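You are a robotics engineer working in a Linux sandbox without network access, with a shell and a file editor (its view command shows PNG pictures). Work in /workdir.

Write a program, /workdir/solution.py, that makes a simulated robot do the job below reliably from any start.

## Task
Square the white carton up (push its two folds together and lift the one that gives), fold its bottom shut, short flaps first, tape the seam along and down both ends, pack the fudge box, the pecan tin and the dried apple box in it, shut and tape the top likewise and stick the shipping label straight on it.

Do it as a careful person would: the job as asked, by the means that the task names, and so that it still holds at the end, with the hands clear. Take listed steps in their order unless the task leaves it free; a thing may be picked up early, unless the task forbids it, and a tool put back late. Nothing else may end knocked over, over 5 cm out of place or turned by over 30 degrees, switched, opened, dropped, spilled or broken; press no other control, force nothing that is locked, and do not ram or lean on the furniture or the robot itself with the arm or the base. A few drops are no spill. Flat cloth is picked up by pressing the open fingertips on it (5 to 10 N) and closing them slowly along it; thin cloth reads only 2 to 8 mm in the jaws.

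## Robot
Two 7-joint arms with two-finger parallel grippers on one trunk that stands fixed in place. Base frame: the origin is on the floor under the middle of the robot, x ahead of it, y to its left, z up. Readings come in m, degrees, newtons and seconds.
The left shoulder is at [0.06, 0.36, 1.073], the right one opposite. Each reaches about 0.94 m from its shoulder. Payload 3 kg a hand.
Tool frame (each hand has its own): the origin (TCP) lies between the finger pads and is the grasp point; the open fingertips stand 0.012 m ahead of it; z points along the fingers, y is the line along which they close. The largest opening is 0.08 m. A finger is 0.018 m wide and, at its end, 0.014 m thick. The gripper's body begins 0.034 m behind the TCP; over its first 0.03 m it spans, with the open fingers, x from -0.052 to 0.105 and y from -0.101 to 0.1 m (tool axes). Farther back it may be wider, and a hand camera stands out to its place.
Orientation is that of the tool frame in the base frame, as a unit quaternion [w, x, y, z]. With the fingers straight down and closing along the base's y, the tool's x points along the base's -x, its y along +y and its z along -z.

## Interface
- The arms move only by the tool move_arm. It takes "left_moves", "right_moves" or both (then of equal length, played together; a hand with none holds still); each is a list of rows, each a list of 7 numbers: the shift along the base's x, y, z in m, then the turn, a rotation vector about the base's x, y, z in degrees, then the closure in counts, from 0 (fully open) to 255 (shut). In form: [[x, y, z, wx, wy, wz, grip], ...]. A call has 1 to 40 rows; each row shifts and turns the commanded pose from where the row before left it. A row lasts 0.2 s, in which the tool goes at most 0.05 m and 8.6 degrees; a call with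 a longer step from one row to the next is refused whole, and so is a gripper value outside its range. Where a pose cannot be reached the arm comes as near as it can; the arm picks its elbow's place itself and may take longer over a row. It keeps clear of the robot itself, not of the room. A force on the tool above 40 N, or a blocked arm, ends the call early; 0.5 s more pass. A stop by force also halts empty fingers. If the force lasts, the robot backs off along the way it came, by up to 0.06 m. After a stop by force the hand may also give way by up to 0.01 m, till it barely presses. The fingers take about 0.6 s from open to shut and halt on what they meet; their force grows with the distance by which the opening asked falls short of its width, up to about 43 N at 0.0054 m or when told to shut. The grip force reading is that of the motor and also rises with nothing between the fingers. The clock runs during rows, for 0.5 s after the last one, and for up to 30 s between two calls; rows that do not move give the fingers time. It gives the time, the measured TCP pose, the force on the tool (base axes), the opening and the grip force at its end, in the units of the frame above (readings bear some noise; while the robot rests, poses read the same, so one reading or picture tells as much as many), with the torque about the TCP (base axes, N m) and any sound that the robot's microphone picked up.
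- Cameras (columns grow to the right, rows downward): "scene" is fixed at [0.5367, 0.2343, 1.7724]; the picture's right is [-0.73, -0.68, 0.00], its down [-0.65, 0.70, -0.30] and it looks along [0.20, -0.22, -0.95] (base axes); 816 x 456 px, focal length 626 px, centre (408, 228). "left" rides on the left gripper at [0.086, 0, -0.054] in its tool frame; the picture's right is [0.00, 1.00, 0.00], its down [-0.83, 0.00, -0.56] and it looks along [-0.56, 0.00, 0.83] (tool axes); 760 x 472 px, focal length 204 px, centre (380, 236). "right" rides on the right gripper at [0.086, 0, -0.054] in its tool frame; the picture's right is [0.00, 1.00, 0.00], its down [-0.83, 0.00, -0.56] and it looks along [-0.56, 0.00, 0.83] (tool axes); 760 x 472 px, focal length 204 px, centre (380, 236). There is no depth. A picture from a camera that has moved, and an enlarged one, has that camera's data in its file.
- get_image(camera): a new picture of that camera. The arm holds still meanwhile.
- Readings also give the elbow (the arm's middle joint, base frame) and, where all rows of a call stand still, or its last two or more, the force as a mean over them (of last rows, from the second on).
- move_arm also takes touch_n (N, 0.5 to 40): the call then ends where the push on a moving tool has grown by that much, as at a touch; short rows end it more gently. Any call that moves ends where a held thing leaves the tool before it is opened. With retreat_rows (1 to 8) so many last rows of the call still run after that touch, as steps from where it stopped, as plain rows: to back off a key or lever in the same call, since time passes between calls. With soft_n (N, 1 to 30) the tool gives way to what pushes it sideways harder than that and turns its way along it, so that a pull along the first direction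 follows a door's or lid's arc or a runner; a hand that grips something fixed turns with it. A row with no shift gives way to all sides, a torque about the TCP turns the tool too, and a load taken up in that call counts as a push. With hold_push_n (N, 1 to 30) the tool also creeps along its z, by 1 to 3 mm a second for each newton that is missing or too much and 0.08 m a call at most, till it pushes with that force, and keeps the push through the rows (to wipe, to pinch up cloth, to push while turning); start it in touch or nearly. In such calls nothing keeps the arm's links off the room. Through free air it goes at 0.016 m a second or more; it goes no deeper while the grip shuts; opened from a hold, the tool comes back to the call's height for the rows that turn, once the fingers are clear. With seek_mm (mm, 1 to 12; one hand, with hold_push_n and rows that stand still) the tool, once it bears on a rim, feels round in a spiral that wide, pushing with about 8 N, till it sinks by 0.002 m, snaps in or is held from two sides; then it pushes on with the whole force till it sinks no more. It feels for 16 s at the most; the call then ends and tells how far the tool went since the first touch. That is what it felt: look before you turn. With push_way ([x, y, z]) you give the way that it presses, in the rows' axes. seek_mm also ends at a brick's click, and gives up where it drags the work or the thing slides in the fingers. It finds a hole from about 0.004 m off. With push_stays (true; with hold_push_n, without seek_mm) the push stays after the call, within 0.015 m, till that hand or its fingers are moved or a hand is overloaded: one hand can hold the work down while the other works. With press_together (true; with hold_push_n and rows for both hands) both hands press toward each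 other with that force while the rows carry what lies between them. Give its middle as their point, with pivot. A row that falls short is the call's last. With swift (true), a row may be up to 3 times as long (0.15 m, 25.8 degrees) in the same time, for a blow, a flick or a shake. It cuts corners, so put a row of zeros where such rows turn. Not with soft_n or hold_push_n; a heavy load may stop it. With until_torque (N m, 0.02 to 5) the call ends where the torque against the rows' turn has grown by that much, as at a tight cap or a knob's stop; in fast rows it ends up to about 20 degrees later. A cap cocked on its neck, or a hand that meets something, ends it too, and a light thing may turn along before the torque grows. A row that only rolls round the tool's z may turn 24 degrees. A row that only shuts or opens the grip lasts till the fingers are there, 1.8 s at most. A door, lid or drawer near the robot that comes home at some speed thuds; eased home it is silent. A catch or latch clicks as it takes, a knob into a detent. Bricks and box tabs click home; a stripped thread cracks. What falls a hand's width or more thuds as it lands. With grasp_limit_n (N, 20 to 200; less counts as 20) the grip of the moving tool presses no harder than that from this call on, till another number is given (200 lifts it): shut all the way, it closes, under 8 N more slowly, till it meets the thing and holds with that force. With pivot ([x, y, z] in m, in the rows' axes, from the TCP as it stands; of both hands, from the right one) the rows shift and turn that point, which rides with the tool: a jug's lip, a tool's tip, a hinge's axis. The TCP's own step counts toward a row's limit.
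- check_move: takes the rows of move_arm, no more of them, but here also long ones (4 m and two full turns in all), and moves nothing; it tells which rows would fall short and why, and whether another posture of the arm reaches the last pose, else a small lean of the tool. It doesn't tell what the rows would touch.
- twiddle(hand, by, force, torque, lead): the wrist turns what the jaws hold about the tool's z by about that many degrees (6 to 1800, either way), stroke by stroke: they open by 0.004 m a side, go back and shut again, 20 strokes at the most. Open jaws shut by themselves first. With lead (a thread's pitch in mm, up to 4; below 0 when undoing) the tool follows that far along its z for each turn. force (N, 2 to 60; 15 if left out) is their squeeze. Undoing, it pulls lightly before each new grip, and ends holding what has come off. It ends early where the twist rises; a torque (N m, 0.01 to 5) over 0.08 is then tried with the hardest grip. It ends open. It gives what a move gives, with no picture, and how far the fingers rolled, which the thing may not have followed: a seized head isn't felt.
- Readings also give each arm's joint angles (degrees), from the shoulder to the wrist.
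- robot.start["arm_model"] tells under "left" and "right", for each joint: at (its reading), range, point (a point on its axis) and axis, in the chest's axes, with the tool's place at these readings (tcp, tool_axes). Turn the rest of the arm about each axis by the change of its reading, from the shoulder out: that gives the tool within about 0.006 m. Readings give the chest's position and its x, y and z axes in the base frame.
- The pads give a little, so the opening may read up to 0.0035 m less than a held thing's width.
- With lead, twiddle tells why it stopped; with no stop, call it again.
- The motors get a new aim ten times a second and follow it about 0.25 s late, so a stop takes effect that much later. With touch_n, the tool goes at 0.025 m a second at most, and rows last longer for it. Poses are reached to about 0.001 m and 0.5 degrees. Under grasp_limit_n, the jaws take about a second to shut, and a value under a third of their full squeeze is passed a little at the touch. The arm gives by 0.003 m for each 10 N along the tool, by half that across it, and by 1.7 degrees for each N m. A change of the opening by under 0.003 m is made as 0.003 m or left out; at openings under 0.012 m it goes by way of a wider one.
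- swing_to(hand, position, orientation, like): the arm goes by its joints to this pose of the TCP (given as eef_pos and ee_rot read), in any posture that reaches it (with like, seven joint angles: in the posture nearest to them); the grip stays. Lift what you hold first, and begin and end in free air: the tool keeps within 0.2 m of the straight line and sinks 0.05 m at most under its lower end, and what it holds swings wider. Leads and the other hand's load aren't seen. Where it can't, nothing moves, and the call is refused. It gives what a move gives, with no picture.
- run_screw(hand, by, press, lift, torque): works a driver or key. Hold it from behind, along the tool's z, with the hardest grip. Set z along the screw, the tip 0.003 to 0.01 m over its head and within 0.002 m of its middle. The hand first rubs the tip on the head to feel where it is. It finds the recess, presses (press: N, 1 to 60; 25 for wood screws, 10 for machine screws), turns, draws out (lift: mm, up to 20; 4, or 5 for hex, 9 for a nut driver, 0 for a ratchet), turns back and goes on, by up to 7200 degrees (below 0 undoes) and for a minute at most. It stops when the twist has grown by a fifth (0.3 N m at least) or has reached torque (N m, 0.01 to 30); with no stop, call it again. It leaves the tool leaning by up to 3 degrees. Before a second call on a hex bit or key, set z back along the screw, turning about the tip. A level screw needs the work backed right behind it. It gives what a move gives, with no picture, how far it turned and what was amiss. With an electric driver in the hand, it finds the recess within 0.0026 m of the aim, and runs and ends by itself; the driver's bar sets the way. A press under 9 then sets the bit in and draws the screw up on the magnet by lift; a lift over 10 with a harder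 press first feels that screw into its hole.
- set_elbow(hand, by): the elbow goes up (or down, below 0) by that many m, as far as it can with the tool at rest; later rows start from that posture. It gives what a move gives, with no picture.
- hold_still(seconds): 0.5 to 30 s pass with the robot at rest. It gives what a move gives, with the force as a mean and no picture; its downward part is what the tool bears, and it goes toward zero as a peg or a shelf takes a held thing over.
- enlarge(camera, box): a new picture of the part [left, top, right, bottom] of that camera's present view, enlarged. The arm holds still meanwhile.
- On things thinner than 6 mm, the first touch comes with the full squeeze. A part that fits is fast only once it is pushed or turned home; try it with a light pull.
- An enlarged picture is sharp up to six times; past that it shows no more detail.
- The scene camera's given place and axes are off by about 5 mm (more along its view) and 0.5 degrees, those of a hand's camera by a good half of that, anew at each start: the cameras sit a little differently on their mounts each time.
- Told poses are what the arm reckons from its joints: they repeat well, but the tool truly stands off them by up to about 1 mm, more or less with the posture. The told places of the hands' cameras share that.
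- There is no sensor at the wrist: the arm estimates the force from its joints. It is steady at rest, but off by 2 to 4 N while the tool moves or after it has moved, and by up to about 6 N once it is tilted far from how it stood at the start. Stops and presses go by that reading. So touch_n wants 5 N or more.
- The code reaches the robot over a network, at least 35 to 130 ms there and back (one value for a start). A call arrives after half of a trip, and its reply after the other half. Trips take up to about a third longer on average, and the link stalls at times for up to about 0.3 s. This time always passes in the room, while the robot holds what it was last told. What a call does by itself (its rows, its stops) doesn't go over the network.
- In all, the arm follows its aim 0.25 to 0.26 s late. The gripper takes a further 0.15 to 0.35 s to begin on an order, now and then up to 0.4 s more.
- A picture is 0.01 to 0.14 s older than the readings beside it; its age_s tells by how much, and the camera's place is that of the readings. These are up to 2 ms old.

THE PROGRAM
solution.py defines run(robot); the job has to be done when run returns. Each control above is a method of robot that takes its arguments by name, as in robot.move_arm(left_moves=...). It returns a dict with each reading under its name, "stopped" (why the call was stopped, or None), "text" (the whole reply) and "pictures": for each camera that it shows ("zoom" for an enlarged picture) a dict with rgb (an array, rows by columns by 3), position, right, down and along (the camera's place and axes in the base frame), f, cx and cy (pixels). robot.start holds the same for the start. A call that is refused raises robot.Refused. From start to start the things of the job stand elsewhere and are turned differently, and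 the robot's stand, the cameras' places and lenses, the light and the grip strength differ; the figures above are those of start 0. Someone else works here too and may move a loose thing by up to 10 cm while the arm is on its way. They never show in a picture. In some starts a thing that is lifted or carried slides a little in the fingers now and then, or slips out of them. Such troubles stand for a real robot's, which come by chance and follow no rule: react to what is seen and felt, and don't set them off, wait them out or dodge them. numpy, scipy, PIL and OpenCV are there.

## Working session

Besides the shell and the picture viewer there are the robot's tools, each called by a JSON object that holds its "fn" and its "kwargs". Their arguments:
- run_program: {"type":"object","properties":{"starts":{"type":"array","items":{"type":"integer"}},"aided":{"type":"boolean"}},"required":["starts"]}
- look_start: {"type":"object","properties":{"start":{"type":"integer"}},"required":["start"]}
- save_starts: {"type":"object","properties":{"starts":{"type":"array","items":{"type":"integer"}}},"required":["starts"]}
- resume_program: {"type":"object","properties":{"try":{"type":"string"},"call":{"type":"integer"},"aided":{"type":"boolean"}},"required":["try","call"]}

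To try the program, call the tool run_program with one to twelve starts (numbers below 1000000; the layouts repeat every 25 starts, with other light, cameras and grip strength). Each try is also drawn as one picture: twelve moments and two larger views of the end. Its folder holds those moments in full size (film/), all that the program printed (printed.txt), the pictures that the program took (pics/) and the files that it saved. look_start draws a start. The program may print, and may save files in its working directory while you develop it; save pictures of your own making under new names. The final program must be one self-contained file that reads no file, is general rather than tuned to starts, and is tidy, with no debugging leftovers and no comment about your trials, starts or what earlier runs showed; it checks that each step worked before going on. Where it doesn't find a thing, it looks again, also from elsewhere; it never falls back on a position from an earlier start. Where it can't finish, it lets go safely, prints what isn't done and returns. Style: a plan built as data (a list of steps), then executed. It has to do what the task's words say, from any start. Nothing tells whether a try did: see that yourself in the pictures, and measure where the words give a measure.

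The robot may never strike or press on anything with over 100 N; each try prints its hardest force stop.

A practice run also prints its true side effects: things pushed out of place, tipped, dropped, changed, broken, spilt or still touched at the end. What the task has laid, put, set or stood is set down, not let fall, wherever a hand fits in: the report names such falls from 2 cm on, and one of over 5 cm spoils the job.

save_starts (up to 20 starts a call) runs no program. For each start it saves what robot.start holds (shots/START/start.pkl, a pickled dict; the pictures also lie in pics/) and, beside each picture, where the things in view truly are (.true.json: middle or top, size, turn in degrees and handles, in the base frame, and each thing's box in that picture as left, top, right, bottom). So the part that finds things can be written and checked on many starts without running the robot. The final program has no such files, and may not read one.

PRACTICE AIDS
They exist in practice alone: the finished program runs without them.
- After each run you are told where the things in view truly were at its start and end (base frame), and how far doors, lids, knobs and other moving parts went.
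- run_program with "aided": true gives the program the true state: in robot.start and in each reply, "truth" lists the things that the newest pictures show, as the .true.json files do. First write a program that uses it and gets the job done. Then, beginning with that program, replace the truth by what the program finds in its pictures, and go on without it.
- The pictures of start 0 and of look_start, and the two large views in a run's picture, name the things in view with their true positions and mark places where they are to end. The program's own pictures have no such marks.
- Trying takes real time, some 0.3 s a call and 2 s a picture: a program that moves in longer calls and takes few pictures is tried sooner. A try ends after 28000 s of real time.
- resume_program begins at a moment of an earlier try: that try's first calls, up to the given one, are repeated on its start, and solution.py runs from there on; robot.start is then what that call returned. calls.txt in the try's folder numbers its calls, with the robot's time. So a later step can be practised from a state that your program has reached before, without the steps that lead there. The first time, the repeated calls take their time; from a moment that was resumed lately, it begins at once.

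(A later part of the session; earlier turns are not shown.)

```bash
cd /workdir && cat src/b_see.py
```

```text
# ---------------------------------------------------------------- the things

WHITE, RED, PURPLE, BLUE, GREEN, YELLOW, ORANGE, DARK, HIDDEN = range(9)
TABLE_HUE = (0.6, -0.12)
# A colour's hue is (log red/green, log blue/green).
HUES = [(WHITE, (0.02, -0.05)), (RED, TABLE_HUE), (PURPLE, (0.47, 0.6)), (BLUE, (-0.3, 0.4)), (GREEN, (-0.5, -0.5)),
        (YELLOW, (0.3, -1.1)), (YELLOW, (0.15, -0.75)), (ORANGE, (0.5, -0.75))]


def votes(pro, neutral=()):
    """For each colour, how it speaks for a thing being at a pixel."""
    table = -np.ones(HIDDEN + 1, np.float32)
    table[[HIDDEN, *neutral]] = 0
    table[list(pro)] = 1
    return table


# layers: (convex solids, colour votes) to match; body: blocks to keep clear of; period: the turn that looks the same.
Kind = namedtuple("Kind", "layers body period")
FUDGE, TIN, APPLE, GUN, FEEDER = "fudge box", "pecan tin", "dried apple box", "tape gun", "label feeder"
GOODS = {FUDGE: (0.1, 0.052, 0.036), TIN: (0.056, 0.056, 0.062), APPLE: (0.085, 0.05, 0.04)}
BODY = {name: ((-length / 2, length / 2), (-width / 2, width / 2), (0, height))
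        for name, (length, width, height) in GOODS.items()}
# The gun's frame has its origin under the roll's hub and x along the handle; the feeder's is that of its label.
HANDLE = ((-0.183, -0.056), (-0.0366, -0.0146), (0.012, 0.046))
ROLLER = vec(0.112, -0.0596, 0.029)
LABEL = ((-0.057, 0.057), (-0.038, 0.038), (0.075, 0.0755))
FEEDER_BLOCK = ((-0.033, 0.085), (-0.06, 0.06), (0, 0.075))
KINDS = {
    GUN: Kind([([block(*HANDLE), drum(0.004, 0, 0.036, [0.058])], votes([BLUE], [WHITE]))],
              [HANDLE, ((-0.06, 0.053), (-0.053, 0.053), (0, 0.058)), ((0.04, 0.124), (-0.073, -0.02), (0, 0.058))], 360),
    FUDGE: Kind([([block(*BODY[FUDGE])], votes([PURPLE], [WHITE, DARK]))], [BODY[FUDGE]], 180),
    APPLE: Kind([([block(*BODY[APPLE])], votes([YELLOW], [WHITE, DARK, ORANGE]))], [BODY[APPLE]], 180),
    TIN: Kind([([drum(0, 0, 0.028, (0, 0.062))], votes([GREEN, YELLOW], [WHITE, DARK, ORANGE]))], [BODY[TIN]], 1),
    FEEDER: Kind([([block(*FEEDER_BLOCK), block(*LABEL)], votes([DARK], [WHITE, BLUE])),
                  ([block(*LABEL)], 2 * votes([WHITE]))], [FEEDER_BLOCK, LABEL], 360),
}

LENGTH, WIDTH, FLAP, BOARD = 0.22, 0.15, 0.075, 0.0035
END, SIDE = LENGTH / 2 + BOARD, WIDTH / 2 + BOARD
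ON_FLAPS, ON_BOTTOM = 0.176, 0.1035
CARD_VOTES = votes([WHITE, ORANGE], [DARK, PURPLE, GREEN, YELLOW, BLUE])


class Carton(namedtuple("Carton", "x y yaw shear near far left right rim lying")):
    """The carton: its place, the angle of its corners, how far each flap at its mouth is folded in,
    the height of their hinges when it stands, and whether it lies with its mouth toward -x."""

    @property
    def place(self):
        return Place(*self[:3])

    def at(self, place, **changes):
        return self._replace(**place._asdict(), **changes)

    def solids(self):
        across = vec(sin(self.shear), -cos(self.shear), 0) * WIDTH / 2
        along, outward = Y * LENGTH / 2, vec(cos(self.shear), sin(self.shear), 0)
        walls, parts = [], []
        for middle, half, normal, angle in ((-across, along, -X, self.near), (across, along, X, self.far),
                                            (along, across, outward, self.left), (-along, across, -outward, self.right)):
            walls += [middle + BOARD * normal + end * half + z * Z for end in (1, -1) for z in (0, self.rim)]
            up, face = Z * cos(angle) - normal * sin(angle), normal * cos(angle) + Z * sin(angle)
            parts.append(block((-0.98, 0.98), (0, FLAP), (0, BOARD)) @ (half, up, face) + middle + self.rim * Z)
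        parts.append(np.array(walls))
        if self.lying:
            parts = [part @ rot(Y, 90) + ((self.rim + FLAP) / 2, 0, across[0] + BOARD) for part in parts]
        return [self.place.point(part) for part in parts]


# ---------------------------------------------------------------- seeing

class View:
    """A picture, sorted into colours."""

    def __init__(self, picture, hidden, on_hand):
        rgb = cv2.GaussianBlur(picture["rgb"].astype(np.float32), (0, 0), 0.7) + 4
        self.rgb = cv2.resize(rgb, None, fx=2, fy=2)
        self.eye = np.array(picture["position"]) - TABLE_TOP
        self.axes = np.array([picture["right"], picture["down"], picture["along"]], float)
        self.focal, self.centre = 2 * picture["f"], 2 * vec(picture["cx"], picture["cy"]) - 0.5
        self.hidden = self.cover(hidden, 10)
        if on_hand:
            self.hidden[int(self.centre[1] + 0.74 * self.focal):] = True
        self.colours = None

    def hues(self):
        return np.log(self.rgb[..., ::2] / self.rgb[..., 1:2])

    def table_light(self):
        """The colour cast and the brightness that the red table top shows."""
        seen = ~self.hidden[::4, ::4]
        hues, bright = self.hues()[::4, ::4][seen], self.rgb[::4, ::4, 0][seen]
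        reddish = abs(hues[:, 1] - TABLE_HUE[1]) < 0.35
        table = reddish & (hues[:, 0] > np.percentile(hues[reddish, 0], 95) - 0.2)
        return np.median(hues[table], axis=0) - TABLE_HUE, np.median(bright[table])

    def sort_colours(self, cast, brightness):
        ticks = (np.arange(128) - 63.5) / 32
        gaps = [np.add.outer((ticks - red) ** 2, (ticks - blue) ** 2) for _, (red, blue) in HUES]
        nearest = np.array([colour for colour, _ in HUES], np.uint8)[np.argmin(gaps, axis=0)]
        index = np.clip((self.hues() - np.float32(cast)) * 32 + 64, 0, 127).astype(np.uint8)
        self.colours = nearest[index[..., 0], index[..., 1]]
        self.colours[(self.colours == WHITE) & (self.rgb[..., 1] < 0.55 * brightness)] = DARK
        self.colours[self.hidden] = HIDDEN

    def project(self, points):
        seen = (points - self.eye) @ self.axes.T
        return self.centre + self.focal * seen[..., :2] / np.maximum(seen[..., 2:], 0.02)

    def draw(self, mask, solids, corner=(0, 0)):
        for points in solids:
            outline = cv2.convexHull(np.rint((self.project(points) - corner) * 16).astype(np.int32))
            cv2.fillConvexPoly(mask, outline, 1, shift=4)
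        return mask

    def cover(self, solids, margin=0):
        """The pixels that the solids cover."""
        ahead = [points for points in solids if ((points - self.eye) @ self.axes[2]).max() > 0.02]
        mask = self.draw(np.zeros(self.rgb.shape[:2], np.uint8), ahead)
        return cv2.dilate(mask, np.ones((2 * margin + 1,) * 2)) > 0

    def sample(self, image, points, outside=0):
        """The image's values where a grid of points shows."""
        return cv2.remap(image, self.project(points).astype(np.float32), None, cv2.INTER_NEAREST,
                         borderMode=cv2.BORDER_CONSTANT, borderValue=outside)

    def ground(self):
        """Where each pixel's ray meets the table's plane."""
        columns, rows = np.meshgrid(*(np.arange(n, dtype=np.float32) for n in self.rgb.shape[1::-1]))
        rays = np.dstack([columns - self.centre[0], rows - self.centre[1], np.full_like(rows, self.focal)]) @ self.axes
        return self.eye + rays * (self.eye[2] / np.maximum(-rays[..., 2:], 1))


class Evidence:
    """The votes of the pixels of one picture around some solids."""

    def __init__(self, view, ballot, solids, margin):
        points = np.vstack(solids)
        self.view, self.pixel = view, max((points.mean(0) - view.eye) @ view.axes[2], 0.05) / view.focal
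        pixels, size = view.project(points), np.array(ballot.shape[::-1])
        self.corner = np.clip(pixels.min(0) - margin / self.pixel, 0, size - 2).astype(int)
        end = np.clip(pixels.max(0) + margin / self.pixel, self.corner + 2, size).astype(int)
        self.ballot = ballot[self.corner[1]:end[1], self.corner[0]:end[0]]
        self.soft = cv2.GaussianBlur(self.ballot, (0, 0), 2)

    def mask(self, solids):
        return self.view.draw(np.zeros(self.soft.shape, np.uint8), solids, self.corner)

    def score(self, solids):
        """The area that speaks for the solids less that against them, in square centimetres."""
        mask = self.mask(solids)
        return cv2.mean(self.soft, mask)[0] * cv2.countNonZero(mask) * (100 * self.pixel) ** 2

    def tally(self, solids):
        """Pixel counts: for and against inside the outline, all inside, and for and against just outside."""
        mask = self.mask(solids)
        rim, band = (cv2.dilate(mask, np.ones((2 * int(width / self.pixel) + 1,) * 2)) for width in (0.003, 0.012))
        inside, outside = self.ballot[mask > 0], self.ballot[band > rim]
        return vec((inside > 0).sum(), (inside < 0).sum(), inside.size, (outside > 0).sum(), (outside < 0).sum())


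# Shares of the pixels: for a thing and against it inside its outline, and for it just outside.
Match = namedtuple("Match", "pro contra spill")


def match(evidence, solids):
    pro, contra, inside, spill, clean = sum(item.tally(solids) for item in evidence)
    return Match(pro / (inside + 1), contra / (inside + 1), spill / (spill + clean + 1))


def climb(score, start, steps, levels):
    """Pattern search for the values with the highest score."""
    best, steps = np.array(start, float), np.array(steps, float)
    top = score(best)
    for _ in range(levels):
        for _ in range(10):
            before = best
            for change in np.vstack([np.diag(steps), -np.diag(steps)]):
                if change.any() and (value := score(best + change)) > top:
                    best, top = best + change, value
            if best is before:
                break
            if (value := score(2 * best - before)) > top:
                best, top = 2 * best - before, value
        steps /= 2
    return best, top


CELL = 0.005
GRID = np.dstack(np.meshgrid(np.arange(0.2, 1.35, CELL), np.arange(-0.95, 1.15, CELL), 0.0, indexing="ij"))


def cells(chart, points):
    """The values of a chart of the table under the points."""
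    index = np.clip(np.rint((points[..., :2] - GRID[0, 0, :2]) / CELL), 0, np.array(chart.shape) - 1).astype(int)
    return chart[index[..., 0], index[..., 1]]


def footprint(points):
    corners = np.rint((points[:, 1::-1] - GRID[0, 0, 1::-1]) / CELL * 16).astype(np.int32)
    return cv2.fillConvexPoly(np.zeros(GRID.shape[:2], np.uint8), cv2.convexHull(corners), 1, shift=4) > 0


def depth(region):
    """How far each cell lies inside the region."""
    return cv2.distanceTransform(region.astype(np.uint8), cv2.DIST_L2, 5) * CELL


def patches(region, width, area):
    """The parts of a region that are at least so wide and so large."""
    opened = cv2.morphologyEx(region.astype(np.uint8), cv2.MORPH_OPEN, np.ones((round(width / CELL),) * 2))
    _, labels, stats, _ = cv2.connectedComponentsWithStats(opened)
    return (labels > 0) & (stats[labels, cv2.CC_STAT_AREA] * CELL ** 2 > area)


class Scene:
    """What is known of the table and the things on it."""

    def __init__(self, rig):
        self.rig, self.light = rig, {}
        self.places, self.carton = {}, None
        self.table = self.clutter = np.zeros(GRID.shape[:2], bool)

    def look(self, *cameras):
        views = []
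        for camera in cameras:
            view = self.rig.view(NAME.get(camera, camera))
            if camera not in self.light:
                self.light[camera] = view.table_light()
            view.sort_colours(*self.light[camera])
            views.append(view)
        return views

    def bodies(self, but=()):
        parts = [place.point(block(*sides)) for name, place in self.places.items() if name not in but
                 for sides in KINDS[name].body]
        return parts + (self.carton.solids() if self.carton and "carton" not in but else [])

    def heights(self, but=(), margin=0.01):
        """A chart of how high things stand on the table."""
        chart = np.minimum(1.6 * depth(self.clutter) + 0.02 * self.clutter, 0.3 * ("clutter" not in but)).astype(np.float32)
        for points in self.bodies(but):
            chart = np.maximum(chart, footprint(points) * np.float32(points[:, 2].max()))
        return cv2.dilate(chart, cv2.getStructuringElement(cv2.MORPH_ELLIPSE, (2 * round(margin / CELL) + 1,) * 2))

    def heights_of(self, name):
        return self.heights(but=[other for other in (*KINDS, "carton", "clutter") if other != name])

    def chart_table(self, views):
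        red = np.any([view.sample(view.colours, GRID, HIDDEN) == RED for view in views], axis=0)
        top = patches(red, 0.025, 0.01) | self.table
        if not top.any():
            raise Trouble("the table is not in sight")
        self.table = footprint(GRID[top])

    def chart_clutter(self, views):
        """Chart whatever stands on the table besides the things of the job."""
        bare, taken = np.zeros((2, *GRID.shape[:2]), bool)
        for view in views:
            colours = view.sample(np.where(view.cover(self.bodies(), 8), np.uint8(HIDDEN), view.colours), GRID, HIDDEN)
            bare |= colours == RED
            taken |= (colours != RED) & (colours != HIDDEN)
        self.clutter = patches(taken & ~bare & (depth(self.table) > 0.025), 0.015, 0.0005)

    def peaks(self, views, ballots, height, size, near):
        """The likeliest spots on the table for a thing of that size."""
        chart = sum(view.sample(np.maximum(ballot, 0), GRID + height * Z) for view, ballot in zip(views, ballots))
        chart = cv2.blur(chart * (self.table & ~self.clutter), (round(size / CELL),) * 2)
        if near:
            chart[np.linalg.norm(GRID[..., :2] - near[:2], axis=2) > 0.2] = 0
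        spots, floor = [], 0.4 * chart.max()
        while len(spots) < 4 and chart.max() > floor:
            spots.append(GRID[np.unravel_index(chart.argmax(), chart.shape)][:2])
            chart[np.linalg.norm(GRID[..., :2] - spots[-1], axis=2) < 1.3 * size] = 0
        return spots

    def ballots(self, views, table, name):
        others = self.bodies([name])
        return [np.where(view.cover(others, 2), np.minimum(table[view.colours], 0) * (view.colours == RED),
                         table[view.colours]) for view in views]

    def seek(self, name, views, anywhere=False):
        """Find a thing in the pictures and note its place; tell whether it was found."""
        kind, last = KINDS[name], self.places.get(name)
        ballots = [self.ballots(views, table, name) for _, table in kind.layers]
        outline = np.vstack(kind.layers[0][0])
        size, found = np.ptp(outline[:, 1]), []
        for spot in self.peaks(views, ballots[0], 0.8 * outline[:, 2].max(), size, None if anywhere else last):
            around = [Place(*spot, yaw).point(outline) for yaw in range(0, 360, 45)]
            layers = [(solids, [Evidence(view, ballot, around, 0.03) for view, ballot in zip(views, layer)])
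                      for (solids, _), layer in zip(kind.layers, ballots)]

            def score(values, layers=layers):
                place = Place(*values)
                return sum(item.score([place.point(part) for part in solids]) for solids, items in layers for item in items)

            steps = vec(0.02, 0.02, 14 * (kind.period > 1))
            tries = [climb(score, (*spot, yaw), steps, 2) for yaw in range(0, kind.period, 30)]
            values, top = climb(score, max(tries, key=lambda result: result[1])[0], steps / 4, 5)
            place = Place(*values[:2], wrap(values[2], kind.period))
            fit = match(layers[-1][1], [place.point(part) for part in layers[-1][0]])
            if fit.pro > 0.25 and fit.contra < 0.25:
                found.append((top * (1 - fit.spill), place))
        if found:
            self.places[name] = max(found)[1]
        return bool(found)

    def fit_carton(self, views, guesses, reach=0.02, flaps=6, shear=2):
        """The carton near one of the guesses that best fits the pictures, and how well it does."""
        plain = (depth(self.table) > 0.01) & (depth(~self.clutter) > 0.015)
        around = [part for guess in guesses for part in guess.solids()]
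        evidence = [Evidence(view, np.where(cells(plain, view.ground()), ballot, np.minimum(ballot, 0)), around, 0.12)
                    for view, ballot in zip(views, self.ballots(views, CARD_VOTES, "carton"))]
        results = []
        for guess in guesses:
            def score(values, guess=guess):
                solids = Carton(*values, *guess[8:]).solids()
                return sum(item.score(solids) for item in evidence) - 0.02 * np.abs(values[3:] - guess[3:8]).sum()

            start = climb(score, guess[:8], (reach, reach, 200 * reach, 0, 0, 0, 0, 0), 2)[0]
            values, top = climb(score, start, (0.005, 0.005, 2, shear, *[flaps] * 4), 4)
            results.append((top, Carton(*values, *guess[8:])))
        carton = max(results)[1]
        return carton, match(evidence, carton.solids())

    def seek_flat_carton(self, views):
        """Find the flat carton, and by the slits between its flaps which way round it lies."""
        found = []
        for spot in self.peaks(views, self.ballots(views, votes([WHITE]), "carton"), 0, 0.22, None):
            guesses = [Carton(*spot, yaw, 2, 0, 0, 0, 0, ON_FLAPS, True) for yaw in (-40, 0, 40)]
            carton, fit = self.fit_carton(views, guesses, 0.04, 0, 0)
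            if fit.pro > 0.4 and fit.contra < 0.08 and fit.spill < 0.25:
                found.append((fit.spill + fit.contra, carton))
        if not found:
            return False
        carton = min(found)[1]
        carton = carton._replace(yaw=wrap(carton.yaw, 180))
        slit = {}
        for side in HANDS:
            ys = side * (LENGTH - WIDTH) / 2 + np.arange(-0.015, 0.015, 0.001)
            lines = carton.place.point([[(end * x, y, 0.01) for y in ys] for end in (1, -1) for x in sweep(0.06, 0.115, 0.005)])
            rows = np.vstack([view.sample(view.rgb[..., 1] * ~view.hidden, lines) for view in views])
            rows = rows[rows.min(axis=1) > 0]
            slit[side] = np.median(1 - rows.min(axis=1) / np.median(rows, axis=1)) if len(rows) else 0.15
        self.carton = carton._replace(yaw=carton.yaw - 180 * (slit[RIGHT] > slit[LEFT]))
        return True
```

```bash
cd /workdir && cat src/c_poses.py src/e_run.py mk.py dev/hook.py
```

```text
# ---------------------------------------------------------------- hand poses, in the frames of the things

SURVEY = {LEFT: Pose(vec(0.66, 0.52, 0.42), lean(LEFT, 34), OPEN), RIGHT: Pose(vec(0.66, -0.2, 0.42), lean(RIGHT, 34), OPEN)}
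HOME = {LEFT: Pose(vec(0.05, 0.25, 0.3), lean(LEFT, 65), OPEN), RIGHT: Pose(vec(-0.07, -0.25, 0.3), lean(RIGHT, 65), OPEN)}
FOLD = (LENGTH + WIDTH) / 2
# While the carton rises: its shear, the squeeze, and the lean and height of the left hand.
RISE = np.array([(2, 0.009, 20, 0.0055), (7, 0.009, 20, 0.0055), (10, 0.008, 20, 0.0055), (16, 0.005, 20, 0.0055),
                 (25, 0.004, 25, 0.007), (40, 0.003, 35, 0.0125), (55, 0.002, 45, 0.022), (70, 0.002, 55, 0.03),
                 (80, 0.001, 62, 0.035), (90, 0.0005, 62, 0.035)])
DRAGGING = tip_at(vec(0, 0.13, 0.002), lean(LEFT, 0), 0, 0.07)
GUN_GRASP = Pose(vec(-0.095, -0.0256, 0.035), reaching(30), 0.06)
PACKING_TILT = 12
# Where each of the goods goes: along the carton, the height it stands on, and how the hand dips in sideways.
SLOTS = {FUDGE: (-0.037, 0.005, -20), TIN: (0.04, 0.009, 0), APPLE: (-0.05, 0.044, 0)}


def both(path):
    return {side: path(side) for side in HANDS}


def squaring(shear, slide, gap=0):
    """Both hands at the folds of a rising carton, in the frame it had when flat."""
    squeeze, tilt, height = (np.interp(shear, RISE[:, 0], column) for column in RISE.T[1:])
    slid = slide * max(0, 1 - cos(shear) / cos(40))
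    inset = (height * cos(shear) / sin(shear) if shear > 30 else 0) - BOARD * sin(shear)
    foot = FOLD - slid - inset - squeeze + gap
    head = FOLD - LENGTH - slid - WIDTH * cos(shear) - BOARD * sin(shear) + squeeze - gap
    return {LEFT: tip_at(vec(0, foot, height), lean(LEFT, tilt), PAD, 0.03),
            RIGHT: tip_at(vec(0, head, 0.0035 + 0.146 * sin(shear)), lean(RIGHT, 20), PAD, 0.03)}


def locking(angle, gap=0):
    """The shut left fingers as they fold in the near short flap of the squared, lying carton."""
    along, normal = vec(-cos(angle), -sin(angle), 0), vec(-sin(angle), cos(angle), 0)
    R = rot(Z, max(15, (angle - 30) * 0.62)) @ lean(LEFT, 72)
    corners = block((-PAD, PAD), (-FINGER, FINGER), [0]) @ R.T
    point = vec(-0.0455, LENGTH / 2, 0.095) + 0.06 * along + normal * (BOARD + gap - (corners @ normal).min())
    return tip_at(point, R, 0, 0)


def lifting(rim, angle, opening, lift=0):
    """The left hand on the upper flap of a lying carton that is turned up by the angle."""
    half = (rim + FLAP) / 2
    pinch = Pose(vec(SIDE - BOARD / 2, 0.06, half - 0.011), lean(LEFT, 40), opening).turned(rot(Y, angle - 90))
    return pinch.moved(Z * (SIDE * cos(angle) + half * sin(angle) + lift))


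def clasping(side, angle, squeeze, lift=0):
    """A hand on an end wall of the carton that is turned from its flaps onto its side by the angle."""
    point = rot(Y, angle) @ vec(-0.05, side * (END - squeeze), 0.06) + Z * (SIDE * sin(angle) + 0.09 * cos(angle) + lift)
    roll = rot(Y, angle - 75)
    return tip_at(point + PAD * roll @ Z, roll @ lean(side, 81), PAD, 0.02)


def pushing_in(side, rim, angle, gap=0):
    """Fingertips on the outside of a short flap."""
    along, normal = vec(0, -side * sin(angle), cos(angle)), vec(0, side * cos(angle), sin(angle))
    R = lean(side, 70)
    gap += BOARD + max(0, -2 * PAD * R[:, 0] @ normal)
    point = vec(0, side * LENGTH / 2, rim - 0.003) + along * np.interp(angle, (-65, 0), (0.056, 0.036)) + gap * normal
    return tip_at(point, R, -PAD, 0.05)


def pushing_out(side, rim, angle, gap=0):
    """Fingertips on the inside of a short flap that is folded out by the angle."""
    along, normal = vec(0, side * sin(angle), cos(angle)), vec(0, -side * cos(angle), sin(angle))
    point = vec(0, side * LENGTH / 2, rim - 0.005) + 0.058 * along + normal * (gap + 0.006 * cos(min(90, 3 * angle)))
    return tip_at(point, lean(side, 20), -PAD, 0.04)


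def bridging(rim, y, z):
    """The open left hand, with a finger over each short flap."""
    return tip_at(vec(0.005, y, rim + z), rot(Z, 180) @ reaching(18), -PAD, OPEN)


def pinching(side, carton, angle, opening, tilt, out=0):
    """The left hand on the end of the far long flap, or the right one on that of the near one."""
    hinge = vec(side * WIDTH / 2, side * (0.096 + out - WIDTH / 2 * cos(carton.shear)), carton.rim + 0.0005)
    return Pose(vec(side * BOARD / 2, 0, 0.058), lean(side, tilt), opening).turned(rot(Y, -side * angle)).moved(hinge)


def holding(rim, z, opening, out=0):
    """The right hand over the end of the seam, with a finger on each long flap."""
    return tip_at(vec(0, -0.085 - out, rim + z), lean(RIGHT, 55), -PAD, opening)


def nudging(side, rim, angle, half, offset, gap=0):
    """Shut fingers against a wall near its corner, for turning the carton on the spot."""
    R = lean(LEFT, 25) if side == LEFT else rot(Z, -30) @ lean(RIGHT, 35)
    normal = side * rot(Z, angle) @ X
    along = np.cross(Z, normal)
    tips = block((-PAD, PAD), (-FINGER, FINGER), (-0.008, TIP)) @ R.T
    point = normal * (half + gap - (tips @ normal).min()) + along * (offset - tips.mean(0) @ along)
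    return Pose(point + Z * (rim - 0.022 - tips[:, 2].min()), R, 0)


def rolling(grasp, y, z, slant):
    """The hand that has the gun's roller at (0, y, z) and its handle slanted to the left from upright."""
    axes = np.column_stack([vec(0, -sin(slant), -cos(slant)), vec(0, -cos(slant), sin(slant)), -X])
    return grasp.jaws(0).moved(-ROLLER).turned(axes).moved(vec(0, y, z))


def nipping(x, z, pitch, opening):
    """Jaws above one another that point along x and down by the pitch."""
    return Pose(vec(x, 0, z), reaching(90 - pitch) @ rot(Z, 90), opening)


def lattice(sides, spacing):
    return block(*(sweep(*ends, spacing) for ends in sides))


HAND_POINTS = np.vstack([lattice(sides, 0.02) for sides in HAND_BODY])


def hand_points(pose):
    return np.vstack([HAND_POINTS] + [block(*sides) for sides in finger_blocks(pose.w)]) @ pose.R.T + pose.p


def roof(name, place):
    """Points all over the top of a thing."""
    return place.point(np.vstack([lattice((xs, ys, zs[1:] * 2), 0.012) for xs, ys, zs in KINDS[name].body]))


def ceiling(points):
    """A chart of how high a thing may stand without meeting the points."""
    chart = np.ones(GRID.shape[:2], np.float32)
    np.minimum.at(chart.reshape(-1), cells(np.arange(chart.size).reshape(chart.shape), points), points[:, 2])
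    return cv2.erode(chart, np.ones((5, 5)))


# How low the carton and the hands come around the place where it is worked on.
WORK_ROOM = np.vstack([lattice((xs, ys, (z, z)), 0.015) for xs, ys, z in [
    ((-0.14, 0.14), (-0.14, 0.14), 0.0),
    ((-0.08, 0.08), (-0.19, 0.19), 0.05),
    ((-0.08, 0.08), (-0.21, 0.21), 0.015),
    ((-0.12, -0.06), (-0.26, 0.26), 0.045),
    ((-0.24, -0.14), (-0.22, -0.12), 0.03),
    ((0.14, 0.22), (0.12, 0.22), 0.05),
]])


def run(robot):
    job = Job(robot)
    for index, step in enumerate(PLAN):
        try:
            step.action(job, *step.arguments)
        except (Trouble, robot.Refused) as trouble:
            print(f"Could not {step.what}: {trouble}.")
            print("Not done: " + "; ".join(later.what for later in PLAN[index:]) + ".")
            return
    print("The carton is packed, taped and labelled.")
import sys,glob,pickle,base64,py_compile,os
cfg={k:eval(v) for k,v in(a.split('=') for a in sys.argv[1:] if '=' in a)}
s=''.join(open(f).read() for f in sorted(glob.glob('src/*.py')))
if 'final' not in sys.argv:
    if 'run' in cfg:
        d=glob.glob(f"runs/{cfg['run']:03d}_*")[0];n,start,state=pickle.load(open(f"{d}/ck_{cfg['first']}.pkl",'rb'))
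        cfg.update(call=n,start=base64.b64encode(pickle.dumps(start)),state=state);print('resume',os.path.basename(d),'call',n)
    s+='\nCFG='+repr(cfg)+'\n'+open('dev/truth.py').read()+(open('dev/extra.py').read() if 'extra' in sys.argv else '')+open('dev/hook.py').read()
open('solution.py','w').write(s);py_compile.compile('solution.py',doraise=True)


# ================================================================ development hook
import builtins,pickle,base64,zlib,time,traceback,inspect
np.set_printoptions(precision=3,suppress=True,linewidth=170)
_log=open('log.txt','w');_trace=open('trace.txt','w')
def print(*a,**k): builtins.print(*a,file=_log,flush=True);builtins.print('##',*a,file=_trace,flush=True)
def I(v): return '['+' '.join(f'{x:.0f}' for x in v)+']'
ROWS=[]
class Spy:
    def __init__(s,robot): s.r=robot;s.start=robot.start;s.Refused=robot.Refused;s.T={};s.n=CFG.get('call',0);s.clock=0;s.last=robot.start
    def __getattr__(s,name):
        def call(**k):
            r=getattr(s.r,name)(**k);s.n+=1
            if name in('move_arm','swing_to','hold_still','set_elbow'):
                ROWS.append((name,k,{q:v for q,v in s.last.items() if q[:4] in('left','righ')},{q:v for q,v in r.items() if q[:4] in('left','righ','cloc')}));s.T={};s.last=r;s.clock=r['clock']
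                who=[f'{f.function}:{f.lineno}' for f in inspect.stack(0) if hasattr(Job,f.function)][:2]
                t=f"{s.n} {r['clock']:.0f}s {name[:2]} {'<'.join(who)}"
                for h in('left','right'):
                    if h+'_moves' in k or k.get('hand')==h or np.linalg.norm(r[h+'_force'])>7:
                        t+=f" |{h[0]} p{I((np.array(r[h+'_eef_pos'])-TABLE_TOP)*1000)} w{r[h+'_gripper_width']*1000:.1f} F{I(r[h+'_force'])} q{I(r[h+'_joint angles'])}"
                extra=r['text'].split('clock')[0].strip()
                builtins.print(t,extra[:200],file=_trace,flush=True)
                if r['stopped'] or max(np.linalg.norm(r[h+'_force'])*(h+'_moves' in k) for h in('left','right'))>CFG.get('fmax',28): print('   !',t,r['stopped'] or '')
                if 'sound' in r['text']: print('   sound',s.n,who,[l for l in r['text'].split('\n') if 'sound' in l])
            for t in r.get('truth') or []:
                if name in('get_image','enlarge'): s.T[t['name']]=t
            return r
        return call
def plain(x):
    if isinstance(x,(Place,Carton,Pose)): return ('@'+type(x).__name__,tuple(x))
    if isinstance(x,dict): return {k:plain(v) for k,v in x.items() if k not in('pictures','truth')}
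    return x
def rich(x):
    if isinstance(x,tuple) and x and isinstance(x[0],str) and x[0][0]=='@': return globals()[x[0][1:]](*x[1])
    if isinstance(x,dict): return {k:rich(v) for k,v in x.items()}
    return x
def scene_state(sc): return plain({k:v for k,v in vars(sc).items() if k!='rig'})
_init=View.__init__
def _view(s,picture,*a): _init(s,picture,*a);s.raw=(picture,*a)
View.__init__=_view
def save(sc,what,views,*args):
    spy=sc.rig.robot;raw=[({**v.raw[0],'rgb':cv2.imencode('.png',v.raw[0]['rgb'])[1]},*v.raw[1:]) for v in views]
    cams=[getattr(v,'camera',None) for v in views]
    open(f'see_{spy.n:03d}_{what}.pk','wb').write(zlib.compress(pickle.dumps((STEP[0],scene_state(sc),raw,cams,[plain(a) for a in args],spy.T)),1))
_look=Scene.look
def look(sc,*cams):
    V=_look(sc,*cams)
    for v,c in zip(V,cams): v.camera=c
    return V
Scene.look=look
_seek=Scene.seek
def seek(sc,name,views,*a,**k):
    save(sc,name.split()[0],views,name);ok=_seek(sc,name,views,*a,**k);P=true_places(sc.rig.robot.T).get(name)
    if P is None: print(f'    see {name}',ok and np.array(sc.places[name]));return ok
    bad=not ok
    if ok:
        p=sc.places[name];e=np.r_[P.local(p.point((0,0,0)))[:2]*1000,wrap(p.yaw-P.yaw,KINDS[name].period)];bad=abs(e).max()>CFG.get('tol',9)
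    print(f'    see {sc.rig.robot.n} {name}',I(e) if ok else 'MISSED','BAD'*int(bad))
    if CFG.get('truth')==1 or(CFG.get('truth') and bad): sc.places[name]=P._replace(yaw=wrap(P.yaw,KINDS[name].period));ok=True
    return ok
Scene.seek=seek
def compare(sc,c,extra=''):
    spy=sc.rig.robot;t=true_carton(spy.T,c)
    if t is None: print('    carton',spy.n,np.array(c[:3]),I(c[3:8]),extra);return c
    e=np.r_[t.place.local(c.place.point((0,0,0)))[:2]*1000,np.array(c[2:8])-t[2:8]];bad=abs(e[:2]).max()>CFG.get('tol',9)-3 or abs(e[2])>3 or abs(e[3])>8 or abs(e[4:]).max()>25 or t.lying!=c.lying
    print('    carton',spy.n,np.array(t[:3]),I(t[3:8]),'lying'*t.lying,'err',I(e),extra,'BAD'*int(bad))
    return t if CFG.get('truth')==1 or(CFG.get('truth') and bad) else c
_fit=Scene.fit_carton;_flat=Scene.seek_flat_carton;QUIET=[0];STEP=[0]
def fit(sc,views,guesses,*a,**k):
    if not QUIET[0]: save(sc,'carton',views,*guesses)
    c,m=_fit(sc,views,guesses,*a,**k)
    return (c,m) if QUIET[0] else (compare(sc,c,np.round(m,2)),m)
def flat(sc,views):
    save(sc,'flat',views);QUIET[0]=1;ok=_flat(sc,views);QUIET[0]=0
    if not ok:
        print('    flat carton MISSED')
        if not CFG.get('truth'): return ok
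        sc.carton=Carton(0,0,0,2,0,0,0,0,ON_FLAPS,True)
    sc.carton=compare(sc,sc.carton);return True
Scene.fit_carton=fit;Scene.seek_flat_carton=flat
def zoom(job,half=.3):
    spy=job.rig.robot
    if not hasattr(job.rig,'sc'): job.rig.sc={k:v for k,v in spy.get_image(camera='scene')['pictures']['scene'].items() if k!='rgb'}
    pic=job.rig.sc;d=job.scene.carton.place.point((0,0,.1))+TABLE_TOP-pic['position'];z=d@pic['along']
    u,v=pic['cx']+pic['f']*(d@pic['right'])/z,pic['cy']+pic['f']*(d@pic['down'])/z;W,H=2*pic['cx'],2*pic['cy']
    w=min(pic['f']*half/z,W/2);h=w*H/W;u=np.clip(u,w,W-w);v=np.clip(v,h,H-h);spy.enlarge(camera='scene',box=[int(u-w),int(v-h),int(u+w),int(v+h)])
def traced(index,step):
    def action(job,*a):
        spy=job.rig.robot;STEP[0]=index
        if index<CFG.get('first',0): return
        if CFG.get('state'):
            J,S,R=map(rich,pickle.loads(zlib.decompress(base64.b64decode(CFG.pop('state')))))
            vars(job).update(J);vars(job.scene).update(S);vars(job.rig).update(R)
        if index>CFG.get('last',99)+1: return
        st=(plain({k:v for k,v in vars(job).items() if k not in('rig','scene')}),scene_state(job.scene),plain({k:v for k,v in vars(job.rig).items() if k not in('robot','arms')}))
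        pickle.dump((spy.n,plain(START[0]),base64.b64encode(zlib.compress(pickle.dumps(st)))),open(f'ck_{index}.pkl','wb'))
        if index>CFG.get('last',99): return
        print(f'{index} {step.what} @{spy.n} {spy.clock:.0f}s')
        try: return step.action(job,*a)
        except Exception as e: print('   TROUBLE',spy.n,repr(e) if isinstance(e,Trouble) else traceback.format_exc()[-700:]);raise
        finally:
            if job.scene.carton and CFG.get('zoom',1): zoom(job)
    return step._replace(action=action)
PLAN[:]=[traced(i,s) for i,s in enumerate(PLAN)]
_run=run;START=[0]
def run(robot):
    spy=Spy(robot)
    if CFG.get('start'): spy.start=pickle.loads(base64.b64decode(CFG['start']))
    START[0]=spy.start
    try: _run(spy)
    except Exception: print(traceback.format_exc()[-900:]);builtins.print('EXC')
    pickle.dump((plain(spy.start),ROWS),open('rows.pkl','wb'))
    print(f'end @{spy.n} {spy.clock:.0f}s')
```

```bash
cd /workdir && sed -n 1,290p src/d_job.py
```

```text
# ---------------------------------------------------------------- the job

class Job:
    """The steps of the job. Each raises Trouble unless it has worked."""

    def __init__(self, robot):
        self.rig = Rig(robot)
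        self.scene = Scene(self.rig)
        self.station = self.gun_home = None

    # -------- getting about and looking

    def travel(self, place, goals, height=0.28, direct=False):
        """Take the hands to their goals over the top of everything."""
        paths = {}
        for hand, goal in goals.items():
            start, goal = self.rig.aim[hand], place.pose(goal)
            paths[hand] = [pose.moved(Z * (height - pose.p[2])) for pose in (start, goal) if pose.p[2] < height - 0.01] + [goal]
        self.rig.fly(BASE, paths, direct)

    def go_home(self, *hands, height=0.2):
        """Take the hands to where they overlook the carton, elbows out."""
        rig = self.rig
        goals = {hand: self.station.pose(HOME[hand]) for hand in hands}
        away = {hand: goal for hand, goal in goals.items() if np.linalg.norm(goal.p - rig.aim[hand].p) > 0.002}
        if away:
            self.travel(BASE, away, height)
        for hand, goal in away.items():
            posture = rig.arms[hand].solve(goal, ELBOW_OUT, 60, keep_elbow=True)[0]
            if np.abs(rig.joints(hand) - posture).max() > 40:
                rig.swing(hand, posture)

    def lookouts(self):
        """Sets of pictures of the whole table, each from another place."""
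        for shift in ((0, 0, 0), (0.05, -0.08, 0), (-0.05, 0.1, 0.05)):
            self.travel(BASE, both(lambda side: SURVEY[side].moved(shift)))
            yield self.scene.look(*HANDS)

    def survey(self):
        scene = self.scene
        for views in self.lookouts():
            scene.chart_table(views)
            if not scene.carton:
                scene.seek_flat_carton(views)
            missing = [name for name in KINDS if name not in scene.places and not scene.seek(name, views)]
            if scene.carton and not missing:
                scene.chart_clutter(views)
                self.station = self.choose_station()
                return
        raise Trouble("not found: " + ", ".join(missing or ["carton"]))

    def search(self, name):
        if not any(self.scene.seek(name, views, anywhere=True) for views in self.lookouts()):
            raise Trouble(f"the {name} is not to be found")

    def observe(self, *guesses, hands=HANDS):
        """Look at the carton with free hands and tell how it is, starting from guesses."""
        self.go_home(*hands)
        carton, _ = self.scene.fit_carton(self.scene.look(*hands), guesses or [self.scene.carton])
        self.scene.carton = carton
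        return carton

    # -------- making room

    def choose_station(self):
        """The place to work on the carton: well on the table, clear of fixed things and within reach."""
        scene = self.scene
        spots = GRID[(GRID[..., 0] > 0.54) & (GRID[..., 0] < 0.82) & (abs(GRID[..., 1] - 0.15) < 0.25)][::3]
        fixed = scene.heights(but=[*GOODS, GUN, "carton"])
        loose = [scene.heights_of(name) for name in (*GOODS, GUN)]
        stretch = np.linalg.norm(spots[:, :2] - self.rig.arms[RIGHT].shoulder[:2], axis=1)
        choices = []
        for yaw in range(-15, 26, 5):
            room = spots[:, None] + WORK_ROOM @ rot(Z, yaw).T
            feet = spots[:, None] + block((-0.095, 0.095), (-END, END), [0]) @ rot(Z, yaw).T
            cost = 60 * np.maximum(0, stretch - 0.79) + 15 * abs(spots[:, 0] - 0.67) + 10 * abs(spots[:, 1] - 0.13) + 0.03 * abs(yaw)
            cost += 3 * (cells(fixed, room) > room[..., 2]).sum(axis=1) + 500 * cells(depth(~scene.table), feet).max(axis=1)
            cost += sum((cells(chart, room) > room[..., 2]).any(axis=1) for chart in loose)
            choices.append((cost.min(), Place(*spots[cost.argmin(), :2], yaw)))
        return min(choices)[1]

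    def in_the_way(self, name, place, chart):
        top = roof(name, place)
        return (cells(chart, top) < top[:, 2] + 0.003).any()

    def make_room(self, points, names):
        """Move those of the things aside that stand where the points are."""
        for name in names:
            if self.in_the_way(name, self.scene.places[name], ceiling(points)):
                self.move_aside(name, points)

    def feasible(self, hand, pose, chart):
        """Whether the hand can take a pose near the table, whose heights the chart gives."""
        points = hand_points(pose)
        return (points[:, 2] > cells(chart, points) + 0.003).all() and self.rig.arms[hand].reaches(pose)

    def grasps(self, name, place, hands, neat, ahead=False):
        """The feasible ways to take a thing, best first, as (hand, pose in the thing's frame).

        Neat ones serve for packing; ahead allows for the open carton that is to stand at the station."""
        chart = self.scene.heights(but=[name], margin=0.005)
        if name == GUN:
            ways = [GUN_GRASP]
        else:
            if ahead:
                chart[footprint(self.station.point(block((-0.135, 0.135), (-0.2, 0.2), [0])))] = ON_FLAPS
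            length, width, height = GOODS[name]
            slants = [(PACKING_TILT, 0, 0)] if neat else [
                (tilt, roll, offset) for roll in (0, 12, -12, 22, -22) for tilt in (PACKING_TILT, 0, 25, 38, -12)
                for offset in sorted({0, (width - length) / 2, (length - width) / 2}, key=abs)]
            ways = [Pose(vec(offset, 0, height - (0 if neat else 0.005)), rot(X, roll) @ reaching(tilt), min(width + 0.022, OPEN))
                    .turned(rot(Z, turn)) for tilt, roll, offset in slants
                    for turn in sorted(range(0, 360, 15 if name == TIN else 180), key=lambda turn: abs(wrap(place.yaw + turn + 20)))]
        return ((hand, way) for way in ways for hand in hands if self.feasible(hand, place.pose(way), chart))

    def free_spot(self, name, hand, grasp, room, near):
        """The nearest place out of the way where the hand can set a thing down and take it again."""
        scene = self.scene
        room = [self.station.point(WORK_ROOM), room]
        if name != GUN:
            room.append(hand_points(scene.places[GUN].pose(GUN_GRASP)))
        limit, inland = ceiling(np.vstack(room)), depth(scene.table) > 0.02
        limit = cv2.erode(limit, np.ones((5, 5)))
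        chart, crowded = (scene.heights(but=[name], margin=margin) for margin in (0.01, 0.01 if name == GUN else 0.04))
        spots = [Place(x, y, near.yaw + turn) for x, y, _ in GRID[::4, ::4][(inland & (crowded == 0))[::4, ::4]]
                 for turn in ((0, 20, -20, 40) if name == GUN else range(-90, 91, 30))]
        for spot in sorted(spots, key=lambda spot: spot.distance(near) + 0.001 * abs(spot.yaw - near.yaw)):
            top = roof(name, spot)
            if (cells(inland, top).mean() > 0.93 and not cells(crowded, top).any() and not self.in_the_way(name, spot, limit)
                    and self.feasible(hand, spot.pose(grasp), chart)
                    and any(self.rig.arms[hand].slack(spot.pose(way)) > 0.02 for _, way in self.grasps(name, spot, [hand], True, True))):
                return spot
        raise Trouble(f"there is no room for the {name}")

    def move_aside(self, name, room=np.empty((0, 3))):
        hand, grasp = self.approach(name, neat=False)
        spot = self.free_spot(name, hand, grasp, room, self.scene.places[name])
        self.take(name, hand, grasp)
        self.set_down(name, hand, grasp, spot)
        self.go_home(hand)

    # -------- taking and setting down

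    def approach(self, name, neat):
        """Hover over a thing that is seen to lie still; give the hand and its grasp, or None if there is none."""
        for _ in range(4):
            place = self.scene.places[name]
            choice = next(self.grasps(name, place, [LEFT] if name == GUN else [RIGHT, LEFT], neat), None)
            if not choice and neat:
                return None
            if not choice:
                raise Trouble(f"the {name} can't be reached")
            hand, grasp = choice
            if hand == LEFT and place.y < self.station.y + 0.15:
                self.travel(BASE, {RIGHT: SURVEY[RIGHT].moved((-0.15, -0.2, 0))})
            self.travel(place, {hand: grasp.moved(0.11 * Z).jaws(OPEN)}, direct=name == GUN)
            if not self.scene.seek(name, self.scene.look(hand)):
                self.search(name)
            seen = self.scene.places[name]
            turn = wrap(seen.yaw - place.yaw, KINDS[name].period)
            if seen.distance(place) < 0.02 and abs(turn) < 15:
                self.scene.places[name] = seen._replace(yaw=place.yaw + turn)
                return choice
        raise Trouble(f"the {name} does not stay in its place")

    def check_held(self, name, hand):
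        width = 0.022 if name == GUN else GOODS[name][1]
        if abs(self.rig.opening(hand) - width) > 0.008:
            raise Trouble(f"the {name} is not in the hand")

    def take(self, name, hand, grasp):
        rig, place = self.rig, self.scene.places[name]
        if name == GUN:
            self.gun_home = self.gun_home or place
        rig.move(place, {hand: [grasp.moved(0.05 * Z), grasp.moved(0.02 * Z), grasp.moved(0.008 * Z), grasp]}, 0.02)
        rig.grip([hand], 0, grasp_limit_n=200 if name == GUN else 20)
        self.check_held(name, hand)
        rig.shift(hand, 0.02 * Z, 0.01)

    def set_down(self, name, hand, grasp, spot):
        """Carry what is held just over the other things and stand it on the table."""
        rig, held = self.rig, grasp.jaws(0)
        way = np.linspace(rig.aim[hand].p, spot.pose(grasp).p, 40)
        clear = cells(self.scene.heights(but=[name], margin=0.06), way).max() + 0.03
        self.travel(spot, {hand: held.moved(0.02 * Z)}, grasp.p[2] + clear, name == GUN)
        self.check_held(name, hand)
        rig.move(spot, {hand: [held.moved(0.0015 * Z)]}, 0.005)
        rig.grip([hand], grasp.w)
        self.scene.places[name] = spot
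        rig.move(spot, {hand: [grasp.moved(0.03 * Z), grasp.moved(0.11 * Z)]}, 0.03)

    # -------- squaring and turning the carton

    def squaring_place(self):
        """The best place to square the carton at, and the room that it takes there and on the way there."""
        scene, start = self.scene, self.scene.carton.place
        stages = [squaring(2, 0, 0.022), squaring(40, 0.14), squaring(90, 0.14)]
        sheet = lattice(((-0.127, 0.127), (-FOLD, FOLD), (0, 0)), 0.015)
        needs = [sheet] + [hand_points(pose) for stage in stages for pose in stage.values()]
        if start.yaw < -90:
            needs += [sheet @ rot(Z, turn) for turn in range(15, 180, 15)]
        needs = np.vstack(needs)
        needs = needs[needs[:, 2] < 0.08]
        charts = [(40, scene.heights(but=[*GOODS, GUN, "carton"]))] + [(2, scene.heights_of(name)) for name in (*GOODS, GUN)]
        offside = depth(depth(scene.table) < 0.03)

        def room(place):
            way = [start.toward(place._replace(yaw=start.yaw), part).point(sheet) for part in (0.5, 1)]
            return np.vstack([place.point(needs), *way])

        def cost(place):
            points = room(place)
            slack = min(self.rig.arms[RIGHT].slack(place.pose(stage[RIGHT])) for stage in stages)
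            hits = [weight * min(1, (cells(chart, points) > points[:, 2]).sum() / weight) for weight, chart in charts]
            return (sum(hits) + 300 * max(0, 0.015 - slack) + 15 * max(0, 0.68 - place.x) + (place != start) + 5 * place.distance(start)
                    + 300 * cells(offside, place.point(block([-0.05], (-0.18, FOLD), [0]))).max())

        shifts = [(x, y) for x in sweep(-0.1, 0.1, 0.02) for y in sweep(-0.1, 0.14, 0.02)]
        yaws = {wrap(start.yaw, 180), self.station.yaw}
        best = min([start] + [Place(start.x + x, start.y + y, yaw) for x, y in shifts for yaw in yaws],
                   key=lambda place: cost(place) + 100 * (place.yaw < -90))
        return best, room(best)

    def drag(self, goal):
        """Press on the flat carton and slide it to the goal."""
        rig, carton = self.rig, self.scene.carton
        start = carton.place
        between_ = goal._replace(yaw=start.yaw)
        path = [start.pose(DRAGGING)] + [between_._replace(yaw=yaw).pose(DRAGGING) for yaw in sweep(start.yaw, goal.yaw, 4)]
        self.travel(start, {LEFT: DRAGGING.moved(0.025 * Z)}, 0.14)
        rig.move(start, {LEFT: [DRAGGING]}, 0.004)
        rig.move(BASE, {LEFT: path}, 0.01)
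        rig.shift(LEFT, 0.03 * Z, 0.01)
        self.observe(carton.at(goal), carton.at(start.toward(goal, 0.7)))

    def clear_table(self):
        """Move aside what would be in the way of the work, and the carton to where both its folds are free."""
        for _ in range(3):
            goal, room = self.squaring_place()
            wanted = np.vstack([room, self.station.point(WORK_ROOM)])
            for name in sorted(GOODS, key=lambda name: -GOODS[name][2]):
                place = self.scene.places[name]
                if self.in_the_way(name, place, ceiling(wanted)) or not any(self.grasps(name, place, HANDS, True, True)):
                    self.move_aside(name, wanted)
            self.make_room(room, [GUN])
            if goal == self.scene.carton.place:
                return
            self.drag(goal)

    def square_up(self):
        """Push the folds together, lift the right one, and fold a short flap in to keep the carton square."""
        rig, carton = self.rig, self.scene.carton
        shear = carton.shear if carton.shear > 10 else 2
        place = carton.place.shifted(0, WIDTH / 2 * (cos(shear) - 1))
        slide = float(np.clip(WIDTH / 2 - place.local(self.station.point((0, 0, 0)))[1], 0.08, 0.14))
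        ready = squaring(shear, 0, 0.022)
        stages = [squaring(angle, slide) for angle in [shear, *RISE[RISE[:, 0] > shear + 3, 0]]]
        self.travel(place, both(lambda side: ready[side].moved(0.02 * Z)), 0.14)
        rig.move(place, both(lambda side: [ready[side]]), 0.005)
        rig.move(place, both(lambda side: [stage[side] for stage in stages[:3]]), 0.003)
        rig.move(place, both(lambda side: [stage[side] for stage in stages[2:]]), 0.007, 3.5)
        rig.grip([RIGHT], 0.07)
        rig.shift(RIGHT, -0.009 * Z, 0.002)
        place = place.shifted(0, WIDTH / 2 - slide)
        rig.move(place, {LEFT: [tip_at(vec(0, 0.14, 0.06), lean(LEFT, 60), PAD, 0.03), locking(0, 0.03), locking(0, 0.004)]}, 0.02)
        rig.move(place, {LEFT: [locking(angle) for angle in sweep(0, 110, 5)]}, 0.007)
        rig.move(place, {LEFT: [locking(angle) for angle in sweep(105, 30, 15)] + [locking(30, 0.04)]}, 0.02)
        rig.move(place, {RIGHT: [tip_at(vec(0, -0.125, 0.175), lean(RIGHT, 20), PAD, 0.07)]}, 0.01)
        if self.observe(carton.at(place, shear=85, left=50)).shear < 72:
            raise Trouble("the carton has not stayed square")

    def stand_up(self):
        """Take the lying carton by its upper flap and stand it at the station, mouth up."""
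        rig, carton = self.rig, self.scene.carton
        rim, place = carton.rim, carton.place
        ready = place.pose(lifting(rim, 0, 0.05))
        path = [place.toward(self.station, angle / 90).pose(lifting(rim, angle, 0, 0.004 + 0.004 * sin(2 * angle)))
                for angle in sweep(0, 90, 5)]
        rig.limber(LEFT, BASE, [ready.backed(0.05).moved(0.08 * Z), ready.backed(0.05), *path])
        self.travel(BASE, {LEFT: ready.backed(0.05)}, 0.24, direct=True)
        rig.move(BASE, {LEFT: [ready]}, 0.02)
        rig.grip([LEFT], 0, grasp_limit_n=200)
        self.check_pinched(LEFT)
        rig.move(BASE, {LEFT: path}, 0.02, 6)
        rig.grip([LEFT], 0.03)
        rig.move(BASE, {LEFT: [rig.aim[LEFT].backed(0.06)]})
        if self.observe(carton.at(self.station, lying=False)).lying:
            raise Trouble("the carton does not stand")
```

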